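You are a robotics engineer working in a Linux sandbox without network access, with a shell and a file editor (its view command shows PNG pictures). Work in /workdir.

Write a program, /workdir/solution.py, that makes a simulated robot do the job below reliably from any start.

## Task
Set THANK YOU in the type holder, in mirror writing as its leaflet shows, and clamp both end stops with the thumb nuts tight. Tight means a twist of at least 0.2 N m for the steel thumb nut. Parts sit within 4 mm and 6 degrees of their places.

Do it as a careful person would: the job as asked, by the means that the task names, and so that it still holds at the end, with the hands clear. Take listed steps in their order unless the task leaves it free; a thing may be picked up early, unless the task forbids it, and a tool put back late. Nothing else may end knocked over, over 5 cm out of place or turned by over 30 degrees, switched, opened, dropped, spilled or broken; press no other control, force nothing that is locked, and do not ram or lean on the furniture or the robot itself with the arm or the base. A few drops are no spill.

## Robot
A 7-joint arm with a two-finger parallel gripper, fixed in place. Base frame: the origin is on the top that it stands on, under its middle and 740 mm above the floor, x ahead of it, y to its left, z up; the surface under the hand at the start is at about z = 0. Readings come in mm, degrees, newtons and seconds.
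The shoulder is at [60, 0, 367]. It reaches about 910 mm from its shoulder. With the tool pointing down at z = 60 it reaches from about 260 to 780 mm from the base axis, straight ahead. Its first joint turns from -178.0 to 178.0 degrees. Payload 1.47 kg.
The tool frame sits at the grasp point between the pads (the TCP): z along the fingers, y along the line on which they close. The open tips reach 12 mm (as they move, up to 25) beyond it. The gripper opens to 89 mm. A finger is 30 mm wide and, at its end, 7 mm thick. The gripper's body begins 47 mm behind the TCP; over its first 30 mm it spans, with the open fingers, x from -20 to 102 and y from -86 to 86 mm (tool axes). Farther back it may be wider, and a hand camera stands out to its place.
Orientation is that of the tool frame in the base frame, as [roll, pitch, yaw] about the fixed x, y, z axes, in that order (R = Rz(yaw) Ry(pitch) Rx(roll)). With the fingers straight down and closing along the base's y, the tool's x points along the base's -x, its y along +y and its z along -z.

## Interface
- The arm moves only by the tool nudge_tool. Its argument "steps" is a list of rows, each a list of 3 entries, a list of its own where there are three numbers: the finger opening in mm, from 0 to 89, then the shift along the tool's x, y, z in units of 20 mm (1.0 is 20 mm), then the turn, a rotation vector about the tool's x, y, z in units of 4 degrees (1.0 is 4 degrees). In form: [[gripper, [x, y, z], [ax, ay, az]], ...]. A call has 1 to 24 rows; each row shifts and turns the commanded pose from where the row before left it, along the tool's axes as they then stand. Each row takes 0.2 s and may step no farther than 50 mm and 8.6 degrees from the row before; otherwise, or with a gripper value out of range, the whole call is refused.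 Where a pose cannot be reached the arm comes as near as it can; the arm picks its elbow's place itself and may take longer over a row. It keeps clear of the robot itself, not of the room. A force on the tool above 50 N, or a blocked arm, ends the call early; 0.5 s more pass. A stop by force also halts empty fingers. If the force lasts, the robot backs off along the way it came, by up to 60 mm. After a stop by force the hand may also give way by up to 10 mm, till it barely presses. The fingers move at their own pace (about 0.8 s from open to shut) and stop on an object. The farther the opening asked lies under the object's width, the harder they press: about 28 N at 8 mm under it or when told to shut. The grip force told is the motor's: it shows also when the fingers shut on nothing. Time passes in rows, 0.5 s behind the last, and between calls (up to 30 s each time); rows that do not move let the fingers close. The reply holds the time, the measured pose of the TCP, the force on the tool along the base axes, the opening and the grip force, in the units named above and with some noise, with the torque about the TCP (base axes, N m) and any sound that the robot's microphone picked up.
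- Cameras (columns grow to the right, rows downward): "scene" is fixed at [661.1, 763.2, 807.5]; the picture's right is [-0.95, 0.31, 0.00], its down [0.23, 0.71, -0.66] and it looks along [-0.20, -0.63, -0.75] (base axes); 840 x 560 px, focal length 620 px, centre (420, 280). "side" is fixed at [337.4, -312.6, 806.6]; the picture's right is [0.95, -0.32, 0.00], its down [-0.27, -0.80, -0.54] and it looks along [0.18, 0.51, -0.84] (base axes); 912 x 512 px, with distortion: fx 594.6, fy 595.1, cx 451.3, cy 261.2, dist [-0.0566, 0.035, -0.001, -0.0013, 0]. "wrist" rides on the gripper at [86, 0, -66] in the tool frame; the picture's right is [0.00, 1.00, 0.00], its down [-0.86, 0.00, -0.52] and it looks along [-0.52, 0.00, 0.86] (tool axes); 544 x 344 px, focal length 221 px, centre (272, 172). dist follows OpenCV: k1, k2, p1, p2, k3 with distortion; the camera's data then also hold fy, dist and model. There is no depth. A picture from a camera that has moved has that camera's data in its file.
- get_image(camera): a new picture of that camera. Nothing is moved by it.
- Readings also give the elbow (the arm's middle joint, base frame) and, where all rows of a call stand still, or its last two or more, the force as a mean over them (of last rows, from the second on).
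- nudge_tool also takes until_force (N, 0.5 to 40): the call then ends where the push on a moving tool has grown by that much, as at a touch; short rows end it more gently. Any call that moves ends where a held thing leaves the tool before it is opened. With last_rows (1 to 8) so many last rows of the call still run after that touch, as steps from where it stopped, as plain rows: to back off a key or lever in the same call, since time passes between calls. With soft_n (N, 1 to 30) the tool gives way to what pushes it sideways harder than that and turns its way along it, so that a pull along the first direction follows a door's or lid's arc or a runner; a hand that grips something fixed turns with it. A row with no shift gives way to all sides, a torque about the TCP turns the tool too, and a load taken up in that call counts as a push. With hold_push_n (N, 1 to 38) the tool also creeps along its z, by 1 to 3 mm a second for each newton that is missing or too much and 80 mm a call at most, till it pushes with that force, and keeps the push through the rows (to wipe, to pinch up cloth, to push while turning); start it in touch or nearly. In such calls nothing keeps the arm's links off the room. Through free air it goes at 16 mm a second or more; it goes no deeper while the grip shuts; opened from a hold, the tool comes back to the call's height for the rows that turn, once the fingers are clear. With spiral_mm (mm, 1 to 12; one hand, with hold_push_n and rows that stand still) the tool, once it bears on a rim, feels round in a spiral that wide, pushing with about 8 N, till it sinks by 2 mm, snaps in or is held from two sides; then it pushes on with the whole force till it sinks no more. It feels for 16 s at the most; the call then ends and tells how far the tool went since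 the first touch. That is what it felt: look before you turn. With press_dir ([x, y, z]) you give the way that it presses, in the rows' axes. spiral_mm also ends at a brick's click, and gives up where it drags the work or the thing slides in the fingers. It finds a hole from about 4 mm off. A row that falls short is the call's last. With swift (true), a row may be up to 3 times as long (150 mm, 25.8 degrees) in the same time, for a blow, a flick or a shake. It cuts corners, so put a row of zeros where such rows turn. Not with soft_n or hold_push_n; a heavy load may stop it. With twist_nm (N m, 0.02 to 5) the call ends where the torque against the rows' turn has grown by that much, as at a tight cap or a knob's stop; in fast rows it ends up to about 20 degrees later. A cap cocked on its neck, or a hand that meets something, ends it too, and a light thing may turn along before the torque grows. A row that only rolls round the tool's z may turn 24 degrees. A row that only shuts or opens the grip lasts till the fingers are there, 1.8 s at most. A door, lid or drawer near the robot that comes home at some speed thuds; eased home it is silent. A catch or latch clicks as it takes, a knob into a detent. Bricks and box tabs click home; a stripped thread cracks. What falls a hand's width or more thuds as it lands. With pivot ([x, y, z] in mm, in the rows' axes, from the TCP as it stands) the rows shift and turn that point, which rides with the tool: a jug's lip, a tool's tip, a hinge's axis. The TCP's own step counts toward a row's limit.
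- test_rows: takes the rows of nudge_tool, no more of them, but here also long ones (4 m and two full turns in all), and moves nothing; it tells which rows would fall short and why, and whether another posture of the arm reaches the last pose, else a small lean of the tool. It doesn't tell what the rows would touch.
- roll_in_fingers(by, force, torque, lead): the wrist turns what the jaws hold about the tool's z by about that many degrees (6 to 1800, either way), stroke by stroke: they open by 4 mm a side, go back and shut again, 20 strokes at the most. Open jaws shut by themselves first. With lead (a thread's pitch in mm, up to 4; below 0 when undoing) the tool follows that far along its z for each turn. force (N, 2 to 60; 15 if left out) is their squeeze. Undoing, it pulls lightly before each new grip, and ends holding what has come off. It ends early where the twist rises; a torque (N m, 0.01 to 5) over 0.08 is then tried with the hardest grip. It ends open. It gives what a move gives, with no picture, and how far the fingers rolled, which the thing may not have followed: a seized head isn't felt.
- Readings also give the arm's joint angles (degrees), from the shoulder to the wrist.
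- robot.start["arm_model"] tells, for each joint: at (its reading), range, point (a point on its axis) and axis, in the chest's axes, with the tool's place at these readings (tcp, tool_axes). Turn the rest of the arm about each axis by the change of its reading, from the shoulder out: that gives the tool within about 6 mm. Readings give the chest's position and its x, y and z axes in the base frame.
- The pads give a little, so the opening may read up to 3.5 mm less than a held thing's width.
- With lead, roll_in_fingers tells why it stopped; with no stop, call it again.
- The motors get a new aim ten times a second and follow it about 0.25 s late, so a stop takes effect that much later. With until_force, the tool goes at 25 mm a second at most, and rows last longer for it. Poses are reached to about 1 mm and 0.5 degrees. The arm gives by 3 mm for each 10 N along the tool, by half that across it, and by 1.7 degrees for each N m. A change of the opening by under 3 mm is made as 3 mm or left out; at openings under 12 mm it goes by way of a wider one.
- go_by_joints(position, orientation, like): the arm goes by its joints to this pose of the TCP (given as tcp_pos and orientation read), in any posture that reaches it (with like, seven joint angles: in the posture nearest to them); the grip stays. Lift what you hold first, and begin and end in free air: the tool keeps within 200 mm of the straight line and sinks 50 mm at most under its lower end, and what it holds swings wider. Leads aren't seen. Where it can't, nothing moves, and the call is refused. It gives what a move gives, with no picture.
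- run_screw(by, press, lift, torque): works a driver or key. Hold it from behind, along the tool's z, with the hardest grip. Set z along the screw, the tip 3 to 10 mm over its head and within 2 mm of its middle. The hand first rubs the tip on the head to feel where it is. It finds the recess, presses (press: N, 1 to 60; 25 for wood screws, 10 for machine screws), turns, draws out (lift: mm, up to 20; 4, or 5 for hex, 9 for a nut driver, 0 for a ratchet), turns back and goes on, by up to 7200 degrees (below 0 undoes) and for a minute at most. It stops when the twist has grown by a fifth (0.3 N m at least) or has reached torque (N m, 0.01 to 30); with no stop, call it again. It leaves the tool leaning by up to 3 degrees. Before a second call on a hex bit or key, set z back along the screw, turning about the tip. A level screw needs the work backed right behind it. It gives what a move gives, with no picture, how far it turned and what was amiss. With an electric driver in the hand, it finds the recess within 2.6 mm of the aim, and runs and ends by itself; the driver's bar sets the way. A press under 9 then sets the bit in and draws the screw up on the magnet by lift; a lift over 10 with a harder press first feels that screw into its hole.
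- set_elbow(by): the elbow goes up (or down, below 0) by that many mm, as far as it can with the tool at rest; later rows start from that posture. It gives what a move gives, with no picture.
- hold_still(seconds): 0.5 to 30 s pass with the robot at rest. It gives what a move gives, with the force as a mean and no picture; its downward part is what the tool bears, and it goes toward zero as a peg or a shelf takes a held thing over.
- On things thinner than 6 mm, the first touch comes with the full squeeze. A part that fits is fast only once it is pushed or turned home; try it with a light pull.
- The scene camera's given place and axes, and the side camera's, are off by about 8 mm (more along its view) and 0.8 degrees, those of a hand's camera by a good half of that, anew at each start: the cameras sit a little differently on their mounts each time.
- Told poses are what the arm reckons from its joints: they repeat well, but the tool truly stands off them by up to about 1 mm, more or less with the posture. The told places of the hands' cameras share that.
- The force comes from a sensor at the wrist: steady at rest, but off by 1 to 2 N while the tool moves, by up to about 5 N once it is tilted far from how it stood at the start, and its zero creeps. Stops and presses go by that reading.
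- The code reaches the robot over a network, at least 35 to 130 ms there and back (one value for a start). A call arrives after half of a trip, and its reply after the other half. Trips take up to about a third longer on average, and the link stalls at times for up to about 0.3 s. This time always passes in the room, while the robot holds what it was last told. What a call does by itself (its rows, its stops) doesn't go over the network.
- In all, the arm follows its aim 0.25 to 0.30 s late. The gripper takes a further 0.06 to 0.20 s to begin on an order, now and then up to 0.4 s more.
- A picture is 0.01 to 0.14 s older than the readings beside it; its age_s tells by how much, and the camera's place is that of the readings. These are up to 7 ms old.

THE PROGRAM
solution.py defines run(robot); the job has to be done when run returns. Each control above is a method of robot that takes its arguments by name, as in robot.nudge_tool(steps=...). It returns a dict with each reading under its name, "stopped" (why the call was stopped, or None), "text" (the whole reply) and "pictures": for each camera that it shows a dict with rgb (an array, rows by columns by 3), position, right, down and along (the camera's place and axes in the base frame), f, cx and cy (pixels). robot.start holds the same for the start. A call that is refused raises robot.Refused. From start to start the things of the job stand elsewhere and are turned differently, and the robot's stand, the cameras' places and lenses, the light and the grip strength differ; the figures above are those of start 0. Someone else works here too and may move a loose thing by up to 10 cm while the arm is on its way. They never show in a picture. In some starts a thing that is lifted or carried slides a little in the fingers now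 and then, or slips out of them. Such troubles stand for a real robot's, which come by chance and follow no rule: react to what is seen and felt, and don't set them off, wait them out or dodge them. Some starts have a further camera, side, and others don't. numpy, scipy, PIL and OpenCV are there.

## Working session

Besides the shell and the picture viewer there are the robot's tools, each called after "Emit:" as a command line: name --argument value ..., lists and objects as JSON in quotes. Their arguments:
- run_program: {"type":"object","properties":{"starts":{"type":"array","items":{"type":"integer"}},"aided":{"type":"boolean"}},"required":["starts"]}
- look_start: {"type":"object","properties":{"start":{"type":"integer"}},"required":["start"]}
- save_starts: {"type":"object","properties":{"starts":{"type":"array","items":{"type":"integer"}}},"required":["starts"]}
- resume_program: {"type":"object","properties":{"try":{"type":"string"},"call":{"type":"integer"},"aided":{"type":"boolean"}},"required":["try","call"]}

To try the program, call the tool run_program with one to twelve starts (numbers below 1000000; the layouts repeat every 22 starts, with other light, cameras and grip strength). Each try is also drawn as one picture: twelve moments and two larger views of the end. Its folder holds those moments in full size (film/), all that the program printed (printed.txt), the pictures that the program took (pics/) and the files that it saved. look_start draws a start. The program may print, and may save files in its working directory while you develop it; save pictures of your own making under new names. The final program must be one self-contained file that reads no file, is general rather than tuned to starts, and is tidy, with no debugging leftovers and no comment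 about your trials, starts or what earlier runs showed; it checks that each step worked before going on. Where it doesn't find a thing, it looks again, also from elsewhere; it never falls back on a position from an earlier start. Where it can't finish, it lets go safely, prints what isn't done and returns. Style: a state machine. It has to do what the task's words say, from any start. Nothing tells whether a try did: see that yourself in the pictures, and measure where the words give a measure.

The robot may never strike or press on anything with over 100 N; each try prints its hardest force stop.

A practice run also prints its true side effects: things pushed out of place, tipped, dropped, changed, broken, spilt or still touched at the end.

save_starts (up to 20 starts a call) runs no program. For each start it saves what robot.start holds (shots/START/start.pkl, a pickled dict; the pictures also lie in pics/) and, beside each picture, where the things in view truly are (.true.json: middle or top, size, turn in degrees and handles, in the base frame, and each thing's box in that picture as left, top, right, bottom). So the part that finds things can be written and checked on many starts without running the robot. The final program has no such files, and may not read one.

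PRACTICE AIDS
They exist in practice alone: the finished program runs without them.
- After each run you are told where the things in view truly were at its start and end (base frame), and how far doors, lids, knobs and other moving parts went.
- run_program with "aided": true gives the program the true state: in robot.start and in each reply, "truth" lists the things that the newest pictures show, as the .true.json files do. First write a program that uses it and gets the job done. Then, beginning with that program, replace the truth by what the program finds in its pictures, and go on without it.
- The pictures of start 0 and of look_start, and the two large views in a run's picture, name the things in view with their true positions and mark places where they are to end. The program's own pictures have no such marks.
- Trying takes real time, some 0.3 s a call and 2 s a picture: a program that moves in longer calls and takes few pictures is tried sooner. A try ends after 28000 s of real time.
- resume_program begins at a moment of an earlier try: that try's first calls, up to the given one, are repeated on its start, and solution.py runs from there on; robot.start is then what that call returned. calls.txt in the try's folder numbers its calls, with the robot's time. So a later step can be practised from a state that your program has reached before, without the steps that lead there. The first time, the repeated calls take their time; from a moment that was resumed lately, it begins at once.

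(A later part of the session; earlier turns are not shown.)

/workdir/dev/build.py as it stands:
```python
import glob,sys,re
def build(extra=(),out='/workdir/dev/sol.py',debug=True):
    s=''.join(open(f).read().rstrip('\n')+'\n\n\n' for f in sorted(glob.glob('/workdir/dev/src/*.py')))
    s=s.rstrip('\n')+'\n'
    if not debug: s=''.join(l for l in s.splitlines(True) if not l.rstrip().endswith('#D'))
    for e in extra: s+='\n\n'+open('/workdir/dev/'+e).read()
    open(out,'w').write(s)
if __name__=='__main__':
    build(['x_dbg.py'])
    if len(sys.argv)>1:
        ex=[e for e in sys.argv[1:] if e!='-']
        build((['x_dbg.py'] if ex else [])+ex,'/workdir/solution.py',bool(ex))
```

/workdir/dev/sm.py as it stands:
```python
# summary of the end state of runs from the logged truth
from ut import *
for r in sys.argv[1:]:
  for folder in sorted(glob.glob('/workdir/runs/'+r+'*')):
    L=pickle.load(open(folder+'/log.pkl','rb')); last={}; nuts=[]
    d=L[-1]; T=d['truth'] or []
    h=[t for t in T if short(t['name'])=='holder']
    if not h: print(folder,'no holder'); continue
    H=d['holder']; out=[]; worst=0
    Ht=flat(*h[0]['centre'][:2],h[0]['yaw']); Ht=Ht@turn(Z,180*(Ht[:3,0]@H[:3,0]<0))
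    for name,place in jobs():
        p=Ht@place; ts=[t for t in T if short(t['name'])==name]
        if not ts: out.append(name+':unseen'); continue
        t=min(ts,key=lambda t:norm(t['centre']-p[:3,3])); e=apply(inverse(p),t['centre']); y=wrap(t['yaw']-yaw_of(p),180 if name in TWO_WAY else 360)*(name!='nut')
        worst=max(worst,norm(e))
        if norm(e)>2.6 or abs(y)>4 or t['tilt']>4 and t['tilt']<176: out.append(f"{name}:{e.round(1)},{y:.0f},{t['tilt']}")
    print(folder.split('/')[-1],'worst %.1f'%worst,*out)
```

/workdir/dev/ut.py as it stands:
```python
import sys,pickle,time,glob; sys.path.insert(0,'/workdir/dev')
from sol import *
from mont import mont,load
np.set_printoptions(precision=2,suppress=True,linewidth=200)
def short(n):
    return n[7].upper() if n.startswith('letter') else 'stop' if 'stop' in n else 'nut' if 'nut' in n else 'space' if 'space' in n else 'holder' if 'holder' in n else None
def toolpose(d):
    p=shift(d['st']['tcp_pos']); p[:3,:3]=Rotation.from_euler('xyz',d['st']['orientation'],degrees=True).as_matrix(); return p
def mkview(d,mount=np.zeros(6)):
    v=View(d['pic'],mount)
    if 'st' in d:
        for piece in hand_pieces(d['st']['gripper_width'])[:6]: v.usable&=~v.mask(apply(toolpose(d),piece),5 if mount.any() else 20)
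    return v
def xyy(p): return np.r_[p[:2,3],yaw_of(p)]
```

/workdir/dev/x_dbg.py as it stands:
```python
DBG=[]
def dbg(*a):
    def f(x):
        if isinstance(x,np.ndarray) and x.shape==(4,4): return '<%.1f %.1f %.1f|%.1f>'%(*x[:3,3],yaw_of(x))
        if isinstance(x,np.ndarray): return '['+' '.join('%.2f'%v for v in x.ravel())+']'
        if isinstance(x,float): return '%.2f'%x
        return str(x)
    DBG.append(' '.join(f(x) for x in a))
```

Emit:
run_program --starts '[123,124,125,126,127,128,129,130,131,132,133,134]' --aided true

```text
start 123: the program ran to its end; ended at 906 s after 626 calls; force stops 0; side effects: none; picture: runs/055_start123/film.png
truly, at the start (base frame, mm): type holder middle [176.0, 327.0, 19.0], turned -169.0 degrees; letter t type middle [313.0, 595.0, 12.0], turned 11.0 degrees; letter h type middle [339.0, 240.0, 12.0], turned -94.0 degrees; letter a type middle [410.0, 501.0, 12.0], turned -53.0 degrees; letter n type middle [311.0, -15.0, 12.0], turned -28.0 degrees; letter k type middle [222.0, 481.0, 12.0], turned -18.0 degrees; brass space middle [380.0, 182.0, 10.0], turned 128.0 degrees; letter y type middle [430.0, 597.0, 12.0], turned 45.0 degrees; letter o type middle [259.0, 17.0, 12.0], turned 168.0 degrees; letter u type middle [207.0, 656.0, 12.0], turned 119.0 degrees; black end stop middle [148.0, 471.0, 8.0], turned 23.0 degrees; black end stop middle [271.0, 172.0, 8.0], turned -21.0 degrees; steel thumb nut middle [285.0, 707.0, 7.0], turned -165.0 degrees; steel thumb nut middle [412.0, 133.0, 7.0], turned 58.0 degrees; letter e type middle [270.0, 565.0, 12.0], turned -87.0 degrees; type leaflet middle [571.0, 285.0, 133.0], turned -92.0 degrees
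truly, at the end (base frame, mm): type holder middle [176.0, 327.0, 19.0], turned -169.0 degrees; letter t type middle [243.0, 339.0, 32.0], turned 11.0 degrees; letter h type middle [227.0, 336.0, 32.0], turned 11.0 degrees; letter a type middle [210.0, 333.0, 32.0], turned 11.0 degrees; letter n type middle [193.0, 330.0, 32.0], turned -169.0 degrees; letter k type middle [176.0, 327.0, 32.0], turned 11.0 degrees; brass space middle [161.0, 323.0, 30.0], turned -169.0 degrees; letter y type middle [145.0, 321.0, 32.0], turned 11.0 degrees; letter o type middle [128.0, 317.0, 32.0], turned -169.0 degrees; letter u type middle [110.0, 314.0, 32.0], turned 11.0 degrees; black end stop middle [278.0, 346.0, 19.0], turned 11.0 degrees; black end stop middle [75.0, 307.0, 19.0], turned -169.0 degrees; steel thumb nut middle [64.0, 305.0, 33.0], turned -137.0 degrees; steel thumb nut middle [289.0, 348.0, 33.0], turned -62.0 degrees; letter e type middle [270.0, 565.0, 12.0], turned -87.0 degrees; letter v type middle [200.0, 40.0, 12.0], turned -90.0 degrees
THANK YOU is set and both end stops are clamped.
2 A is no longer where it was seen; rows [77.00 4.00 -1.00 158.00 0.00 18.; 8 U slipped out of fingers; 12 nut slipped out of fingers

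start 124: the program ran to its end; ended at 976 s after 686 calls; force stops 0; side effects: none; picture: runs/055_start124/film.png
truly, at the start (base frame, mm): type holder middle [189.0, 282.0, 19.0], turned 148.0 degrees; letter t type middle [276.0, 453.0, 12.0], turned -115.0 degrees; letter h type middle [198.0, 134.0, 12.0], turned 123.0 degrees; letter a type middle [96.0, 516.0, 12.0], turned -98.0 degrees; letter n type middle [362.0, 176.0, 12.0], turned 121.0 degrees; letter k type middle [189.0, 532.0, 12.0], turned -69.0 degrees; brass space middle [462.0, -39.0, 10.0], turned -50.0 degrees; letter y type middle [372.0, 399.0, 12.0], turned -22.0 degrees; letter o type middle [281.0, 13.0, 12.0], turned 111.0 degrees; letter u type middle [207.0, 668.0, 12.0], turned -150.0 degrees; black end stop middle [339.0, 583.0, 8.0], turned 50.0 degrees; black end stop middle [266.0, 121.0, 8.0], turned -102.0 degrees; steel thumb nut middle [192.0, 622.0, 7.0], turned -151.0 degrees; steel thumb nut middle [337.0, -65.0, 7.0], turned -90.0 degrees; type leaflet middle [556.0, 309.0, 133.0], turned -89.0 degrees; letter e type middle [270.0, 515.0, 12.0], turned -87.0 degrees
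truly, at the end (base frame, mm): type holder middle [189.0, 281.0, 19.0], turned 148.0 degrees; letter t type middle [132.0, 318.0, 32.0], turned 148.0 degrees; letter h type middle [145.0, 309.0, 32.0], turned 148.0 degrees; letter a type middle [160.0, 300.0, 32.0], turned 148.0 degrees; letter n type middle [175.0, 291.0, 32.0], turned -32.0 degrees; letter k type middle [189.0, 281.0, 32.0], turned 148.0 degrees; brass space middle [203.0, 273.0, 30.0], turned 148.0 degrees; letter y type middle [216.0, 265.0, 32.0], turned 148.0 degrees; letter o type middle [231.0, 255.0, 32.0], turned -32.0 degrees; letter u type middle [246.0, 245.0, 32.0], turned 148.0 degrees; black end stop middle [276.0, 227.0, 19.0], turned -32.0 degrees; black end stop middle [102.0, 336.0, 19.0], turned 148.0 degrees; steel thumb nut middle [286.0, 220.0, 33.0], turned -12.0 degrees; steel thumb nut middle [92.0, 343.0, 33.0], turned 138.0 degrees; letter v type middle [200.0, -10.0, 12.0], turned -90.0 degrees; letter e type middle [270.0, 515.0, 12.0], turned -87.0 degrees
THANK YOU is set and both end stops are clamped.
4 K is no longer where it was seen; 4 K slipped out of fingers; 6 Y has slid in fingers; 8 U has slid in fingers; 8 U slipped out of fingers; 8 U has slid in fingers; 8 U slipped out of fingers; 8 U has moved; rows [55.00 32.00 7.00 124.00 62.00 35

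start 125: the program ran to its end; ended at 1008 s after 662 calls; force stops 0; side effects: none; picture: runs/055_start125/film.png
truly, at the start (base frame, mm): type holder middle [306.0, 88.0, 19.0], turned -60.0 degrees; letter t type middle [519.0, 109.0, 12.0], turned -89.0 degrees; letter h type middle [363.0, -241.0, 12.0], turned -145.0 degrees; letter a type middle [472.0, 208.0, 12.0], turned -116.0 degrees; letter n type middle [204.0, -155.0, 12.0], turned 149.0 degrees; letter k type middle [456.0, 75.0, 12.0], turned -123.0 degrees; brass space middle [101.0, -231.0, 10.0], turned 81.0 degrees; letter y type middle [492.0, 149.0, 12.0], turned -101.0 degrees; letter o type middle [161.0, -52.0, 12.0], turned -8.0 degrees; letter u type middle [734.0, 191.0, 12.0], turned -177.0 degrees; black end stop middle [343.0, 299.0, 8.0], turned -180.0 degrees; black end stop middle [254.0, -193.0, 8.0], turned 9.0 degrees; steel thumb nut middle [505.0, 41.0, 7.0], turned -90.0 degrees; steel thumb nut middle [521.0, -24.0, 7.0], turned -161.0 degrees; letter r type middle [177.0, -205.0, 12.0], turned -135.0 degrees; letter v type middle [170.0, -113.0, 12.0], turned -135.0 degrees
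truly, at the end (base frame, mm): type holder middle [305.0, 88.0, 19.0], turned -60.0 degrees; letter t type middle [272.0, 148.0, 32.0], turned 120.0 degrees; letter h type middle [280.0, 133.0, 32.0], turned 120.0 degrees; letter a type middle [289.0, 118.0, 32.0], turned 120.0 degrees; letter n type middle [297.0, 103.0, 32.0], turned 120.0 degrees; letter k type middle [305.0, 89.0, 32.0], turned 120.0 degrees; brass space middle [313.0, 75.0, 30.0], turned -60.0 degrees; letter y type middle [322.0, 60.0, 32.0], turned 120.0 degrees; letter o type middle [330.0, 44.0, 32.0], turned -60.0 degrees; letter u type middle [339.0, 29.0, 32.0], turned 119.0 degrees; black end stop middle [255.0, 178.0, 19.0], turned 120.0 degrees; black end stop middle [357.0, -2.0, 19.0], turned -61.0 degrees; steel thumb nut middle [249.0, 188.0, 33.0], turned 79.0 degrees; steel thumb nut middle [362.0, -12.0, 33.0], turned 36.0 degrees; letter v type middle [170.0, -113.0, 12.0], turned -135.0 degrees; letter r type middle [177.0, -205.0, 12.0], turned -135.0 degrees
THANK YOU is set and both end stops are clamped.
1 H slipped out of fingers; 2 A slipped out of fingers; 4 K is no longer where it was seen; 4 K has slid in fingers; 6 Y slipped out of fingers; 9 stop slipped out of fingers

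start 126: the program ran to its end; ended at 960 s after 640 calls; force stops 0; side effects: none; picture: runs/055_start126/film.png
truly, at the start (base frame, mm): type holder middle [142.0, 453.0, 19.0], turned -77.0 degrees; letter t type middle [121.0, 632.0, 12.0], turned -17.0 degrees; letter h type middle [247.0, 358.0, 12.0], turned -75.0 degrees; letter a type middle [418.0, 472.0, 12.0], turned -178.0 degrees; letter n type middle [179.0, 201.0, 12.0], turned 135.0 degrees; letter k type middle [272.0, 712.0, 12.0], turned 74.0 degrees; brass space middle [471.0, 91.0, 10.0], turned 44.0 degrees; letter y type middle [382.0, 699.0, 12.0], turned -31.0 degrees; letter o type middle [329.0, 250.0, 12.0], turned -117.0 degrees; letter u type middle [377.0, 475.0, 12.0], turned 118.0 degrees; black end stop middle [330.0, 399.0, 8.0], turned 158.0 degrees; black end stop middle [399.0, 247.0, 8.0], turned 11.0 degrees; steel thumb nut middle [365.0, 598.0, 7.0], turned 175.0 degrees; steel thumb nut middle [315.0, 148.0, 7.0], turned -30.0 degrees; letter v type middle [200.0, 90.0, 12.0], turned -90.0 degrees
truly, at the end (base frame, mm): type holder middle [142.0, 453.0, 19.0], turned -77.0 degrees; letter t type middle [127.0, 520.0, 32.0], turned 103.0 degrees; letter h type middle [130.0, 504.0, 32.0], turned 103.0 degrees; letter a type middle [134.0, 487.0, 32.0], turned 103.0 degrees; letter n type middle [138.0, 470.0, 32.0], turned 103.0 degrees; letter k type middle [142.0, 453.0, 32.0], turned 103.0 degrees; brass space middle [146.0, 438.0, 30.0], turned 103.0 degrees; letter y type middle [149.0, 423.0, 32.0], turned 103.0 degrees; letter o type middle [153.0, 406.0, 32.0], turned -77.0 degrees; letter u type middle [157.0, 389.0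, 32.0], turned 103.0 degrees; black end stop middle [119.0, 553.0, 19.0], turned 103.0 degrees; black end stop middle [165.0, 354.0, 19.0], turned -77.0 degrees; steel thumb nut middle [168.0, 341.0, 33.0], turned 120.0 degrees; steel thumb nut middle [116.0, 565.0, 33.0], turned 6.0 degrees; letter e type middle [270.0, 615.0, 12.0], turned -87.0 degrees; letter v type middle [200.0, 90.0, 12.0], turned -90.0 degrees
THANK YOU is set and both end stops are clamped.
5 space is no longer where it was ; 5 space slipped out of fingers; rows [58.00 14.00 1.00 139.00 -23.00 3; 6 Y slipped out of fingers; 7 O slipped out of fingers

start 127: the program ran to its end; ended at 779 s after 519 calls; force stops 0; side effects: none; picture: runs/055_start127/film.png
truly, at the start (base frame, mm): type holder middle [266.0, 376.0, 19.0], turned 85.0 degrees; letter t type middle [138.0, 455.0, 12.0], turned -139.0 degrees; letter h type middle [387.0, 94.0, 12.0], turned 46.0 degrees; letter a type middle [305.0, 690.0, 12.0], turned 165.0 degrees; letter n type middle [256.0, 2.0, 12.0], turned -146.0 degrees; letter k type middle [81.0, 418.0, 12.0], turned 24.0 degrees; brass space middle [281.0, 180.0, 10.0], turned -35.0 degrees; letter y type middle [135.0, 586.0, 12.0], turned 68.0 degrees; letter o type middle [239.0, 208.0, 12.0], turned 165.0 degrees; letter u type middle [252.0, 778.0, 12.0], turned 14.0 degrees; black end stop middle [263.0, 578.0, 8.0], turned -13.0 degrees; black end stop middle [313.0, 130.0, 8.0], turned -171.0 degrees; steel thumb nut middle [360.0, 546.0, 7.0], turned 78.0 degrees; steel thumb nut middle [233.0, 144.0, 7.0], turned 133.0 degrees; letter r type middle [220.0, 80.0, 12.0], turned -90.0 degrees; stamped proof lid middle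 [540.0, 30.0, 13.0], turned -96.0 degrees
truly, at the end (base frame, mm): type holder middle [266.0, 376.0, 19.0], turned 85.0 degrees; letter t type middle [272.0, 444.0, 32.0], turned 85.0 degrees; letter h type middle [271.0, 427.0, 32.0], turned 85.0 degrees; letter a type middle [269.0, 410.0, 32.0], turned 85.0 degrees; letter n type middle [268.0, 393.0, 32.0], turned 85.0 degrees; letter k type middle [266.0, 376.0, 32.0], turned 85.0 degrees; brass space middle [265.0, 360.0, 30.0], turned -95.0 degrees; letter y type middle [263.0, 345.0, 32.0], turned 85.0 degrees; letter o type middle [262.0, 327.0, 32.0], turned -95.0 degrees; letter u type middle [260.0, 309.0, 32.0], turned 85.0 degrees; black end stop middle [275.0, 479.0, 19.0], turned 85.0 degrees; black end stop middle [257.0, 273.0, 19.0], turned -95.0 degrees; steel thumb nut middle [256.0, 262.0, 33.0], turned -15.0 degrees; steel thumb nut middle [276.0, 490.0, 33.0], turned -92.0 degrees; type leaflet middle [520.0, 419.0, 133.0], turned -88.0 degrees; letter v type middle [150.0, 140.0, 12.0], turned -90.0 degrees
THANK YOU is set and both end stops are clamped.
6 fingers shut on nothing in place

start 128: the program ran to its end; ended at 905 s after 633 calls; force stops 0; side effects: none; picture: runs/055_start128/film.png
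truly, at the start (base frame, mm): type holder middle [143.0, 324.0, 19.0], turned -49.0 degrees; letter t type middle [53.0, 525.0, 12.0], turned 81.0 degrees; letter h type middle [276.0, 29.0, 12.0], turned -120.0 degrees; letter a type middle [-15.0, 617.0, 12.0], turned -51.0 degrees; letter n type middle [299.0, 204.0, 12.0], turned 79.0 degrees; letter k type middle [239.0, 638.0, 12.0], turned -145.0 degrees; brass space middle [336.0, 81.0, 10.0], turned 106.0 degrees; letter y type middle [256.0, 500.0, 12.0], turned 69.0 degrees; letter o type middle [259.0, -32.0, 12.0], turned 90.0 degrees; letter u type middle [326.0, 607.0, 12.0], turned -141.0 degrees; black end stop middle [306.0, 353.0, 8.0], turned -154.0 degrees; black end stop middle [155.0, 109.0, 8.0], turned -135.0 degrees; steel thumb nut middle [382.0, 276.0, 7.0], turned 140.0 degrees; steel thumb nut middle [261.0, 83.0, 7.0], turned -89.0 degrees; letter e type middle [220.0, 565.0, 12.0], turned -87.0 degrees; letter v type middle [150.0, 40.0, 12.0], turned -90.0 degrees
truly, at the end (base frame, mm): type holder middle [156.0, 322.0, 19.0], turned -49.0 degrees; letter t type middle [112.0, 373.0, 32.0], turned 131.0 degrees; letter h type middle [122.0, 361.0, 32.0], turned 131.0 degrees; letter a type middle [133.0, 348.0, 32.0], turned 131.0 degrees; letter n type middle [145.0, 335.0, 32.0], turned 131.0 degrees; letter k type middle [156.0, 322.0, 32.0], turned 131.0 degrees; brass space middle [167.0, 309.0, 30.0], turned -49.0 degrees; letter y type middle [177.0, 297.0, 32.0], turned 131.0 degrees; letter o type middle [189.0, 284.0, 32.0], turned 131.0 degrees; letter u type middle [201.0, 270.0, 32.0], turned 131.0 degrees; black end stop middle [89.0, 399.0, 19.0], turned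 130.0 degrees; black end stop middle [224.0, 244.0, 19.0], turned -49.0 degrees; steel thumb nut middle [81.0, 408.0, 33.0], turned 138.0 degrees; steel thumb nut middle [231.0, 236.0, 33.0], turned -90.0 degrees; letter v type middle [150.0, 40.0, 12.0], turned -90.0 degrees; letter e type middle [220.0, 565.0, 12.0], turned -87.0 degrees
THANK YOU is set and both end stops are clamped.
3 holder stands in way of ; 4 K slipped out of fingers; 7 fingers shut on nothing in place; 7 O slipped out of fingers

start 129: the program ran to its end; ended at 842 s after 593 calls; force stops 0; side effects: none; picture: runs/055_start129/film.png
truly, at the start (base frame, mm): type holder middle [417.0, 78.0, 19.0], turned -135.0 degrees; letter t type middle [540.0, 33.0, 12.0], turned -114.0 degrees; letter h type middle [159.0, -47.0, 12.0], turned 36.0 degrees; letter a type middle [767.0, 268.0, 12.0], turned 110.0 degrees; letter n type middle [242.0, -236.0, 12.0], turned 179.0 degrees; letter k type middle [690.0, 175.0, 12.0], turned 73.0 degrees; brass space middle [315.0, -58.0, 10.0], turned 134.0 degrees; letter y type middle [598.0, 219.0, 12.0], turned 38.0 degrees; letter o type middle [262.0, -16.0, 12.0], turned 170.0 degrees; letter u type middle [486.0, 301.0, 12.0], turned 63.0 degrees; black end stop middle [466.0, 2.0, 8.0], turned -175.0 degrees; black end stop middle [349.0, -127.0, 8.0], turned -171.0 degrees; steel thumb nut middle [337.0, 158.0, 7.0], turned 133.0 degrees; steel thumb nut middle [288.0, -173.0, 7.0], turned -133.0 degrees; type leaflet middle [682.0, -85.0, 133.0], turned -139.0 degrees; letter r type middle [212.0, -170.0, 12.0], turned -135.0 degrees
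truly, at the end (base frame, mm): type holder middle [417.0, 78.0, 19.0], turned -135.0 degrees; letter t type middle [465.0, 126.0, 32.0], turned 45.0 degrees; letter h type middle [454.0, 114.0, 32.0], turned 45.0 degrees; letter a type middle [441.0, 102.0, 32.0], turned 45.0 degrees; letter n type middle [429.0, 90.0, 32.0], turned -135.0 degrees; letter k type middle [417.0, 78.0, 32.0], turned 45.0 degrees; brass space middle [406.0, 66.0, 30.0], turned -135.0 degrees; letter y type middle [395.0, 56.0, 32.0], turned 45.0 degrees; letter o type middle [382.0, 43.0, 32.0], turned -135.0 degrees; letter u type middle [370.0, 31.0, 32.0], turned 45.0 degrees; black end stop middle [490.0, 150.0, 19.0], turned 45.0 degrees; black end stop middle [344.0, 5.0, 19.0], turned -135.0 degrees; steel thumb nut middle [498.0, 159.0, 33.0], turned -99.0 degrees; steel thumb nut middle [336.0, -3.0, 33.0], turned -159.0 degrees; letter v type middle [205.0, -78.0, 12.0], turned -135.0 degrees; letter e type middle [626.0, 244.0, 12.0], turned -132.0 degrees
THANK YOU is set and both end stops are clamped.
rows [-50.00 -16.00 -5.00 152.00 -26.0; rows [-71.00 6.00 2.00 160.00 80.00 22; 2 A slipped out of fingers; 7 O is no longer where it was seen; 8 U has slid in fingers

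start 130: the program ran to its end; ended at 1069 s after 729 calls; force stops 0; side effects: none; picture: runs/055_start130/film.png
truly, at the start (base frame, mm): type holder middle [133.0, 424.0, 19.0], turned -14.0 degrees; letter t type middle [-20.0, 520.0, 12.0], turned 8.0 degrees; letter h type middle [165.0, 18.0, 12.0], turned -19.0 degrees; letter a type middle [317.0, 647.0, 12.0], turned 38.0 degrees; letter n type middle [288.0, 65.0, 12.0], turned -131.0 degrees; letter k type middle [134.0, 566.0, 12.0], turned 107.0 degrees; brass space middle [360.0, 165.0, 10.0], turned 54.0 degrees; letter y type middle [265.0, 686.0, 12.0], turned -67.0 degrees; letter o type middle [312.0, 288.0, 12.0], turned 164.0 degrees; letter u type middle [312.0, 580.0, 12.0], turned 135.0 degrees; black end stop middle [346.0, 379.0, 8.0], turned 161.0 degrees; black end stop middle [184.0, 174.0, 8.0], turned 109.0 degrees; steel thumb nut middle [354.0, 526.0, 7.0], turned 85.0 degrees; steel thumb nut middle [114.0, 291.0, 7.0], turned -77.0 degrees; letter e type middle [220.0, 615.0, 12.0], turned -87.0 degrees; type leaflet middle [499.0, 386.0, 133.0], turned -87.0 degrees
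truly, at the end (base frame, mm): type holder middle [133.0, 423.0, 19.0], turned -14.0 degrees; letter t type middle [67.0, 440.0, 32.0], turned 166.0 degrees; letter h type middle [83.0, 437.0, 32.0], turned 166.0 degrees; letter a type middle [100.0, 432.0, 32.0], turned 166.0 degrees; letter n type middle [116.0, 428.0, 32.0], turned -14.0 degrees; letter k type middle [133.0, 424.0, 32.0], turned 166.0 degrees; brass space middle [148.0, 420.0, 30.0], turned 166.0 degrees; letter y type middle [164.0, 416.0, 32.0], turned 166.0 degrees; letter o type middle [181.0, 411.0, 32.0], turned -14.0 degrees; letter u type middle [198.0, 407.0, 32.0], turned 166.0 degrees; black end stop middle [34.0, 449.0, 19.0], turned 165.0 degrees; black end stop middle [232.0, 398.0, 19.0], turned -15.0 degrees; steel thumb nut middle [244.0, 395.0, 33.0], turned -93.0 degrees; steel thumb nut middle [22.0, 452.0, 33.0], turned 109.0 degrees; letter e type middle [220.0, 615.0, 12.0], turned -87.0 degrees; letter v type middle [150.0, 90.0, 12.0], turned -90.0 degrees
THANK YOU is set and both end stops are clamped.
0 T has slid in fingers; 2 A slipped out of fingers; rows [23.00 -3.00 7.00 169.00 -10.00 3; 5 space has slid in fingers; 7 O slipped out of fingers; 7 O slipped out of fingers; 7 O slipped out of fingers

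start 131: the program ran to its end; ended at 811 s after 548 calls; force stops 0; side effects: none; picture: runs/055_start131/film.png
truly, at the start (base frame, mm): type holder middle [117.0, 264.0, 19.0], turned -169.0 degrees; letter t type middle [419.0, 578.0, 12.0], turned -4.0 degrees; letter h type middle [362.0, 224.0, 12.0], turned -87.0 degrees; letter a type middle [216.0, 622.0, 12.0], turned 120.0 degrees; letter n type middle [444.0, -56.0, 12.0], turned -75.0 degrees; letter k type middle [360.0, 610.0, 12.0], turned -124.0 degrees; brass space middle [291.0, 65.0, 10.0], turned -180.0 degrees; letter y type middle [163.0, 423.0, 12.0], turned -8.0 degrees; letter o type middle [487.0, 105.0, 12.0], turned 119.0 degrees; letter u type middle [270.0, 368.0, 12.0], turned 146.0 degrees; black end stop middle [288.0, 495.0, 8.0], turned -141.0 degrees; black end stop middle [390.0, 289.0, 8.0], turned -169.0 degrees; steel thumb nut middle [227.0, 499.0, 7.0], turned 161.0 degrees; steel thumb nut middle [325.0, 164.0, 7.0], turned 108.0 degrees
truly, at the end (base frame, mm): type holder middle [119.0, 305.0, 19.0], turned -176.0 degrees; letter t type middle [187.0, 310.0, 32.0], turned 4.0 degrees; letter h type middle [171.0, 309.0, 32.0], turned 4.0 degrees; letter a type middle [153.0, 308.0, 32.0], turned 4.0 degrees; letter n type middle [136.0, 306.0, 32.0], turned 4.0 degrees; letter k type middle [119.0, 305.0, 32.0], turned 4.0 degrees; brass space middle [103.0, 304.0, 30.0], turned -176.0 degrees; letter y type middle [88.0, 303.0, 32.0], turned 4.0 degrees; letter o type middle [70.0, 302.0, 32.0], turned 4.0 degrees; letter u type middle [53.0, 301.0, 32.0], turned 4.0 degrees; black end stop middle [221.0, 312.0, 19.0], turned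 4.0 degrees; black end stop middle [16.0, 298.0, 19.0], turned -176.0 degrees; steel thumb nut middle [234.0, 313.0, 33.0], turned 5.0 degrees; steel thumb nut middle [5.0, 297.0, 33.0], turned 128.0 degrees; letter e type middle [270.0, 565.0, 12.0], turned -87.0 degrees; letter v type middle [200.0, 40.0, 12.0], turned -90.0 degrees
THANK YOU is set and both end stops are clamped.
0 holder stands in way of ; 0 holder stands in way of ; 9 stop slipped out of fingers; rows [35.00 26.00 35.00 124.00 108.00 ; 9 stop slipped out of fingers

start 132: the program ran to its end; ended at 725 s after 527 calls; force stops 0; side effects: none; picture: runs/055_start132/film.png
truly, at the start (base frame, mm): type holder middle [488.0, 149.0, 19.0], turned -135.0 degrees; letter t type middle [531.0, 395.0, 12.0], turned -9.0 degrees; letter h type middle [483.0, 33.0, 12.0], turned -2.0 degrees; letter a type middle [734.0, 136.0, 12.0], turned -179.0 degrees; letter n type middle [380.0, -83.0, 12.0], turned -70.0 degrees; letter k type middle [759.0, 396.0, 12.0], turned 148.0 degrees; brass space middle [468.0, -121.0, 10.0], turned -105.0 degrees; letter y type middle [394.0, 149.0, 12.0], turned -142.0 degrees; letter o type middle [246.0, 58.0, 12.0], turned 156.0 degrees; letter u type middle [473.0, 246.0, 12.0], turned 45.0 degrees; black end stop middle [560.0, 92.0, 8.0], turned -41.0 degrees; black end stop middle [539.0, 12.0, 8.0], turned 38.0 degrees; steel thumb nut middle [635.0, 235.0, 7.0], turned 177.0 degrees; steel thumb nut middle [441.0, -9.0, 7.0], turned 17.0 degrees; letter e type middle [696.0, 315.0, 12.0], turned -132.0 degrees; letter v type middle [276.0, -7.0, 12.0], turned -135.0 degrees
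truly, at the end (base frame, mm): type holder middle [488.0, 148.0, 19.0], turned -135.0 degrees; letter t type middle [536.0, 196.0, 32.0], turned 45.0 degrees; letter h type middle [524.0, 185.0, 32.0], turned 45.0 degrees; letter a type middle [512.0, 173.0, 32.0], turned 45.0 degrees; letter n type middle [500.0, 161.0, 32.0], turned 45.0 degrees; letter k type middle [488.0, 148.0, 32.0], turned 45.0 degrees; brass space middle [477.0, 137.0, 30.0], turned -135.0 degrees; letter y type middle [465.0, 126.0, 32.0], turned 45.0 degrees; letter o type middle [453.0, 113.0, 32.0], turned -135.0 degrees; letter u type middle [440.0, 101.0, 32.0], turned 45.0 degrees; black end stop middle [560.0, 221.0, 19.0], turned 45.0 degrees; black end stop middle [415.0, 76.0, 19.0], turned -135.0 degrees; steel thumb nut middle [407.0, 67.0, 33.0], turned 89.0 degrees; steel thumb nut middle [569.0, 230.0, 33.0], turned 171.0 degrees; letter v type middle [276.0, -7.0, 12.0], turned -135.0 degrees; letter e type middle [696.0, 315.0, 12.0], turned -132.0 degrees
THANK YOU is set and both end stops are clamped.
0 T is no longer where it was seen; rows [18.00 16.00 -1.00 140.00 0.00 24; WOULD would fall short: row 22 (row 22; rows [19.00 -7.00 -3.00 170.00 59.00 1; WOULD would fall short: row 18, 19, 20

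start 133: the program ran to its end; ended at 1171 s after 751 calls; force stops 0; side effects: none; picture: runs/055_start133/film.png
truly, at the start (base frame, mm): type holder middle [198.0, 399.0, 19.0], turned 159.0 degrees; letter t type middle [243.0, 769.0, 12.0], turned 120.0 degrees; letter h type middle [317.0, 259.0, 12.0], turned -16.0 degrees; letter a type middle [282.0, 521.0, 12.0], turned 146.0 degrees; letter n type middle [343.0, 120.0, 12.0], turned 137.0 degrees; letter k type middle [176.0, 513.0, 12.0], turned -74.0 degrees; brass space middle [250.0, 221.0, 10.0], turned 172.0 degrees; letter y type middle [88.0, 519.0, 12.0], turned 141.0 degrees; letter o type middle [235.0, 144.0, 12.0], turned 4.0 degrees; letter u type middle [275.0, 670.0, 12.0], turned -103.0 degrees; black end stop middle [163.0, 730.0, 8.0], turned -119.0 degrees; black end stop middle [165.0, 150.0, 8.0], turned -132.0 degrees; steel thumb nut middle [381.0, 706.0, 7.0], turned 70.0 degrees; steel thumb nut middle [426.0, 110.0, 7.0], turned 57.0 degrees; letter v type middle [200.0, 90.0, 12.0], turned -90.0 degrees; type leaflet middle [561.0, 336.0, 133.0], turned -89.0 degrees
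truly, at the end (base frame, mm): type holder middle [198.0, 399.0, 19.0], turned 159.0 degrees; letter t type middle [135.0, 423.0, 32.0], turned 158.0 degrees; letter h type middle [150.0, 418.0, 32.0], turned 158.0 degrees; letter a type middle [166.0, 411.0, 32.0], turned 158.0 degrees; letter n type middle [182.0, 405.0, 32.0], turned -22.0 degrees; letter k type middle [198.0, 399.0, 32.0], turned 158.0 degrees; brass space middle [213.0, 393.0, 30.0], turned 158.0 degrees; letter y type middle [227.0, 387.0, 32.0], turned 158.0 degrees; letter o type middle [244.0, 381.0, 32.0], turned -21.0 degrees; letter u type middle [261.0, 374.0, 32.0], turned 158.0 degrees; black end stop middle [293.0, 361.0, 19.0], turned -21.0 degrees; black end stop middle [103.0, 436.0, 20.0], turned 159.0 degrees; steel thumb nut middle [305.0, 357.0, 33.0], turned 14.0 degrees; steel thumb nut middle [91.0, 441.0, 33.0], turned 149.0 degrees; letter e type middle [270.0, 615.0, 12.0], turned -87.0 degrees; letter v type middle [200.0, 90.0, 12.0], turned -90.0 degrees
THANK YOU is set and both end stops are clamped.
0 T has slid in fingers; 5 fingers shut on nothing in place; 6 Y slipped out of fingers; 8 U slipped out of fingers; 8 U slipped out of fingers; 10 stop slipped out of fingers

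start 134: the program ran to its end; ended at 750 s after 537 calls; force stops 0; side effects: none; picture: runs/055_start134/film.png
truly, at the start (base frame, mm): type holder middle [123.0, 350.0, 19.0], turned -30.0 degrees; letter t type middle [186.0, 510.0, 12.0], turned 154.0 degrees; letter h type middle [174.0, 22.0, 12.0], turned 58.0 degrees; letter a type middle [258.0, 739.0, 12.0], turned 129.0 degrees; letter n type middle [317.0, 188.0, 12.0], turned -163.0 degrees; letter k type middle [155.0, 633.0, 12.0], turned 70.0 degrees; brass space middle [301.0, 102.0, 10.0], turned 109.0 degrees; letter y type middle [415.0, 605.0, 12.0], turned 83.0 degrees; letter o type middle [239.0, 190.0, 12.0], turned -97.0 degrees; letter u type middle [287.0, 383.0, 12.0], turned -172.0 degrees; black end stop middle [390.0, 362.0, 8.0], turned -9.0 degrees; black end stop middle [381.0, 228.0, 8.0], turned -20.0 degrees; steel thumb nut middle [348.0, 452.0, 7.0], turned 51.0 degrees; steel thumb nut middle [381.0, 116.0, 7.0], turned 69.0 degrees; letter e type middle [270.0, 615.0, 12.0], turned -87.0 degrees
truly, at the end (base frame, mm): type holder middle [123.0, 350.0, 19.0], turned -30.0 degrees; letter t type middle [64.0, 383.0, 32.0], turned 151.0 degrees; letter h type middle [78.0, 374.0, 32.0], turned 151.0 degrees; letter a type middle [94.0, 366.0, 32.0], turned 151.0 degrees; letter n type middle [109.0, 358.0, 32.0], turned -29.0 degrees; letter k type middle [123.0, 350.0, 32.0], turned 151.0 degrees; brass space middle [137.0, 341.0, 30.0], turned -29.0 degrees; letter y type middle [151.0, 334.0, 32.0], turned 151.0 degrees; letter o type middle [166.0, 324.0, 32.0], turned 151.0 degrees; letter u type middle [182.0, 316.0, 32.0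], turned 150.0 degrees; black end stop middle [34.0, 400.0, 19.0], turned 150.0 degrees; black end stop middle [212.0, 298.0, 19.0], turned -30.0 degrees; steel thumb nut middle [23.0, 406.0, 33.0], turned -143.0 degrees; steel thumb nut middle [222.0, 293.0, 33.0], turned 87.0 degrees; letter v type middle [200.0, 90.0, 12.0], turned -90.0 degrees; letter e type middle [270.0, 615.0, 12.0], turned -87.0 degrees
THANK YOU is set and both end stops are clamped.
1 fingers shut on nothing in place; 4 K has moved; 6 Y slipped out of fingers
```

```bash
cd /workdir; python3 dev/sm.py 055; for d in runs/05[345]_*; do echo -n "${d#runs/}: "; grep "  proof\|  height\|  strokes" $d/dbg.txt | awk '{ if($1=="proof") printf "p%s/%s/%d ",$2,$3,$4; else printf "%s=%s ",substr($1,1,1),$2}'; echo; done; grep -h "cpu" runs/05[45]_*/dbg.txt | awk '{print $NF}' | sort -n | tail -3; grep -h "SOUND" runs/05[45]_*/dbg.txt | cut -c1-100 | sort | uniq -c | sort -rn | head
```

```text
055_start123 worst 1.7
055_start124 worst 1.4
055_start125 worst 1.9
055_start126 worst 1.9
055_start127 worst 1.4
055_start128 worst 1.6
055_start129 worst 1.4
055_start130 worst 1.8
055_start131 worst 1.4
055_start132 worst 1.3
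055_start133 worst 1.6
055_start134 worst 1.8
053_start110: s=10 p0.40/1/17 p0.40/1/41 p0.33/2/19 h=-1.11 s=10 p0.40/0/38 p0.40/0/37 p0.33/1/22 p0.33/1/37 p0.29/2/0 h=-0.91 
054_start111: s=10 p0.40/0/39 p0.40/0/39 p0.33/1/20 p0.33/2/1 h=-0.51 s=10 p0.40/0/40 p0.40/0/41 p0.33/1/12 p0.33/1/42 p0.29/2/16 h=-0.51 
054_start112: s=10 p0.40/0/40 p0.40/0/40 p0.33/1/1 p0.33/1/41 p0.29/1/41 p0.29/2/3 h=-0.51 s=10 p0.40/1/19 p0.40/1/35 p0.33/1/35 p0.33/1/37 p0.29/2/3 h=-0.91 
054_start113: s=10 p0.40/0/38 p0.40/0/40 p0.33/1/19 p0.33/2/25 h=-0.01 s=11 p0.40/0/36 p0.40/0/35 p0.33/0/36 p0.33/1/18 p0.29/2/0 h=-0.11 
054_start114: s=10 p0.40/0/34 p0.40/0/33 p0.33/0/32 p0.33/1/14 p0.29/2/1 h=-0.51 s=11 p0.40/0/40 p0.40/0/38 p0.33/1/31 p0.33/1/38 p0.29/1/39 p0.29/2/4 h=-0.41 
054_start115: s=11 p0.40/0/38 p0.40/0/38 p0.33/0/38 p0.33/0/38 p0.29/1/10 p0.29/1/38 p0.26/2/12 h=-0.41 s=11 p0.40/0/34 p0.40/0/34 p0.33/0/34 p0.33/0/33 p0.29/1/10 p0.29/2/18 h=-0.31 
054_start116: s=11 p0.40/0/40 p0.40/0/40 p0.33/0/40 p0.33/0/39 p0.29/0/40 p0.29/1/11 p0.26/1/42 p0.26/2/13 h=-0.21 s=11 p0.40/0/42 p0.40/0/42 p0.33/0/42 p0.33/0/42 p0.29/1/6 p0.29/2/11 h=-0.21 
054_start117: s=11 p0.40/0/41 p0.40/0/41 p0.33/0/41 p0.33/1/25 p0.29/2/2 h=0.09 s=10 p0.40/0/37 p0.40/0/38 p0.33/1/3 p0.33/2/12 h=-0.01 
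054_start118: s=11 p0.40/0/39 p0.40/0/38 p0.33/1/1 p0.33/1/40 p0.29/2/4 h=-0.71 s=10 p0.40/0/31 p0.40/0/37 p0.33/0/35 p0.33/0/36 p0.29/0/37 p0.29/1/10 p0.26/2/17 h=-0.61 
054_start119: s=10 p0.40/1/28 p0.40/1/39 p0.33/1/40 p0.33/2/14 h=-0.21 s=10 p0.40/0/34 p0.40/0/34 p0.33/0/36 p0.33/0/38 p0.29/1/0 p0.29/2/10 h=-0.31 
054_start120: s=10 p0.40/0/37 p0.40/0/37 p0.33/1/1 p0.33/2/8 h=-0.51 s=11 p0.40/0/36 p0.40/0/37 p0.33/1/2 p0.33/1/37 p0.29/2/5 h=-0.21 
054_start121: s=10 p0.40/0/37 p0.40/0/39 p0.33/0/38 p0.33/0/38 p0.29/1/21 p0.29/2/1 h=-0.21 s=10 p0.40/0/34 p0.40/0/33 p0.33/1/3 p0.33/2/15 h=-0.31 
054_start122: s=10 p0.40/0/39 p0.40/0/40 p0.33/1/22 p0.33/2/1 h=-0.01 s=11 p0.40/0/36 p0.40/0/37 p0.33/1/38 p0.33/1/39 p0.29/2/15 h=-0.01 
055_start123: s=11 p0.40/0/40 p0.40/0/40 p0.33/0/40 p0.33/0/41 p0.29/1/2 p0.29/1/41 p0.26/2/2 h=-0.11 s=11 p0.40/0/43 p0.40/0/43 p0.33/0/43 p0.33/0/43 p0.29/1/5 p0.29/1/44 p0.26/2/6 h=-0.31 
055_start124: s=10 p0.40/0/35 p0.40/0/39 p0.33/1/19 p0.33/2/1 h=-0.11 s=11 p0.40/0/40 p0.40/1/3 p0.33/1/41 p0.33/2/8 h=-0.31 
055_start125: s=10 p0.40/0/33 p0.40/1/21 p0.33/2/9 h=-0.01 s=10 p0.40/0/36 p0.40/0/37 p0.33/1/12 p0.33/1/38 p0.29/2/19 h=-0.01 
055_start126: s=11 p0.40/0/40 p0.40/0/40 p0.33/0/40 p0.33/0/40 p0.29/0/40 p0.29/0/40 p0.26/0/40 p0.26/1/30 p0.23/2/5 h=0.29 s=10 p0.40/0/37 p0.40/0/38 p0.33/0/37 p0.33/0/38 p0.29/0/38 p0.29/0/38 p0.26/1/20 p0.26/2/1 h=0.29 
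055_start127: s=10 p0.40/0/39 p0.40/0/40 p0.33/1/19 p0.33/2/25 h=-0.21 s=11 p0.40/0/36 p0.40/0/36 p0.33/1/21 p0.33/2/3 h=-0.31 
055_start128: s=10 p0.40/0/39 p0.40/1/23 p0.33/1/40 p0.33/2/7 h=-0.11 s=10 p0.40/0/35 p0.40/1/16 p0.33/1/35 p0.33/1/33 p0.29/2/2 h=-0.21 
055_start129: s=11 p0.40/0/39 p0.40/0/40 p0.33/1/15 p0.33/2/19 h=-0.91 s=10 p0.40/0/34 p0.40/0/36 p0.33/1/24 p0.33/1/37 p0.29/2/4 h=-0.51 
055_start130: s=10 p0.40/1/8 p0.40/2/16 h=-0.51 s=10 p0.40/0/40 p0.40/0/41 p0.33/1/13 p0.33/2/18 h=-0.51 
055_start131: s=10 p0.40/1/19 p0.40/2/2 h=-0.31 s=10 p0.40/0/37 p0.40/0/40 p0.33/1/6 p0.33/1/41 p0.29/1/41 p0.29/1/40 p0.26/2/13 h=-0.11 
055_start132: s=10 p0.40/0/38 p0.40/0/40 p0.33/0/40 p0.33/1/17 p0.29/2/21 h=-0.71 s=11 p0.40/0/37 p0.40/0/37 p0.33/0/37 p0.33/0/34 p0.29/1/16 p0.29/1/37 p0.26/2/20 h=-0.31 
055_start133: s=11 p0.40/0/40 p0.40/0/40 p0.33/0/40 p0.33/0/40 p0.29/0/40 p0.29/0/40 p0.26/1/17 p0.26/2/22 h=-0.61 s=11 p0.40/0/41 p0.40/0/41 p0.33/0/41 p0.33/0/41 p0.29/1/14 p0.29/1/41 p0.26/2/15 h=-0.71 
055_start134: s=10 p0.40/0/39 p0.40/1/19 p0.33/2/1 h=-0.01 s=11 p0.40/0/36 p0.40/0/37 p0.33/1/2 p0.33/1/36 p0.29/1/37 p0.29/1/37 p0.26/2/5 h=-0.01 
76.15
95.23
95.50
      2   SOUND ['heard: thud']
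```

```bash
cd /workdir/dev; cp -r src src_bak_055; python3 build.py x_tap.py x_drop.py
```

```text
(no output)
```

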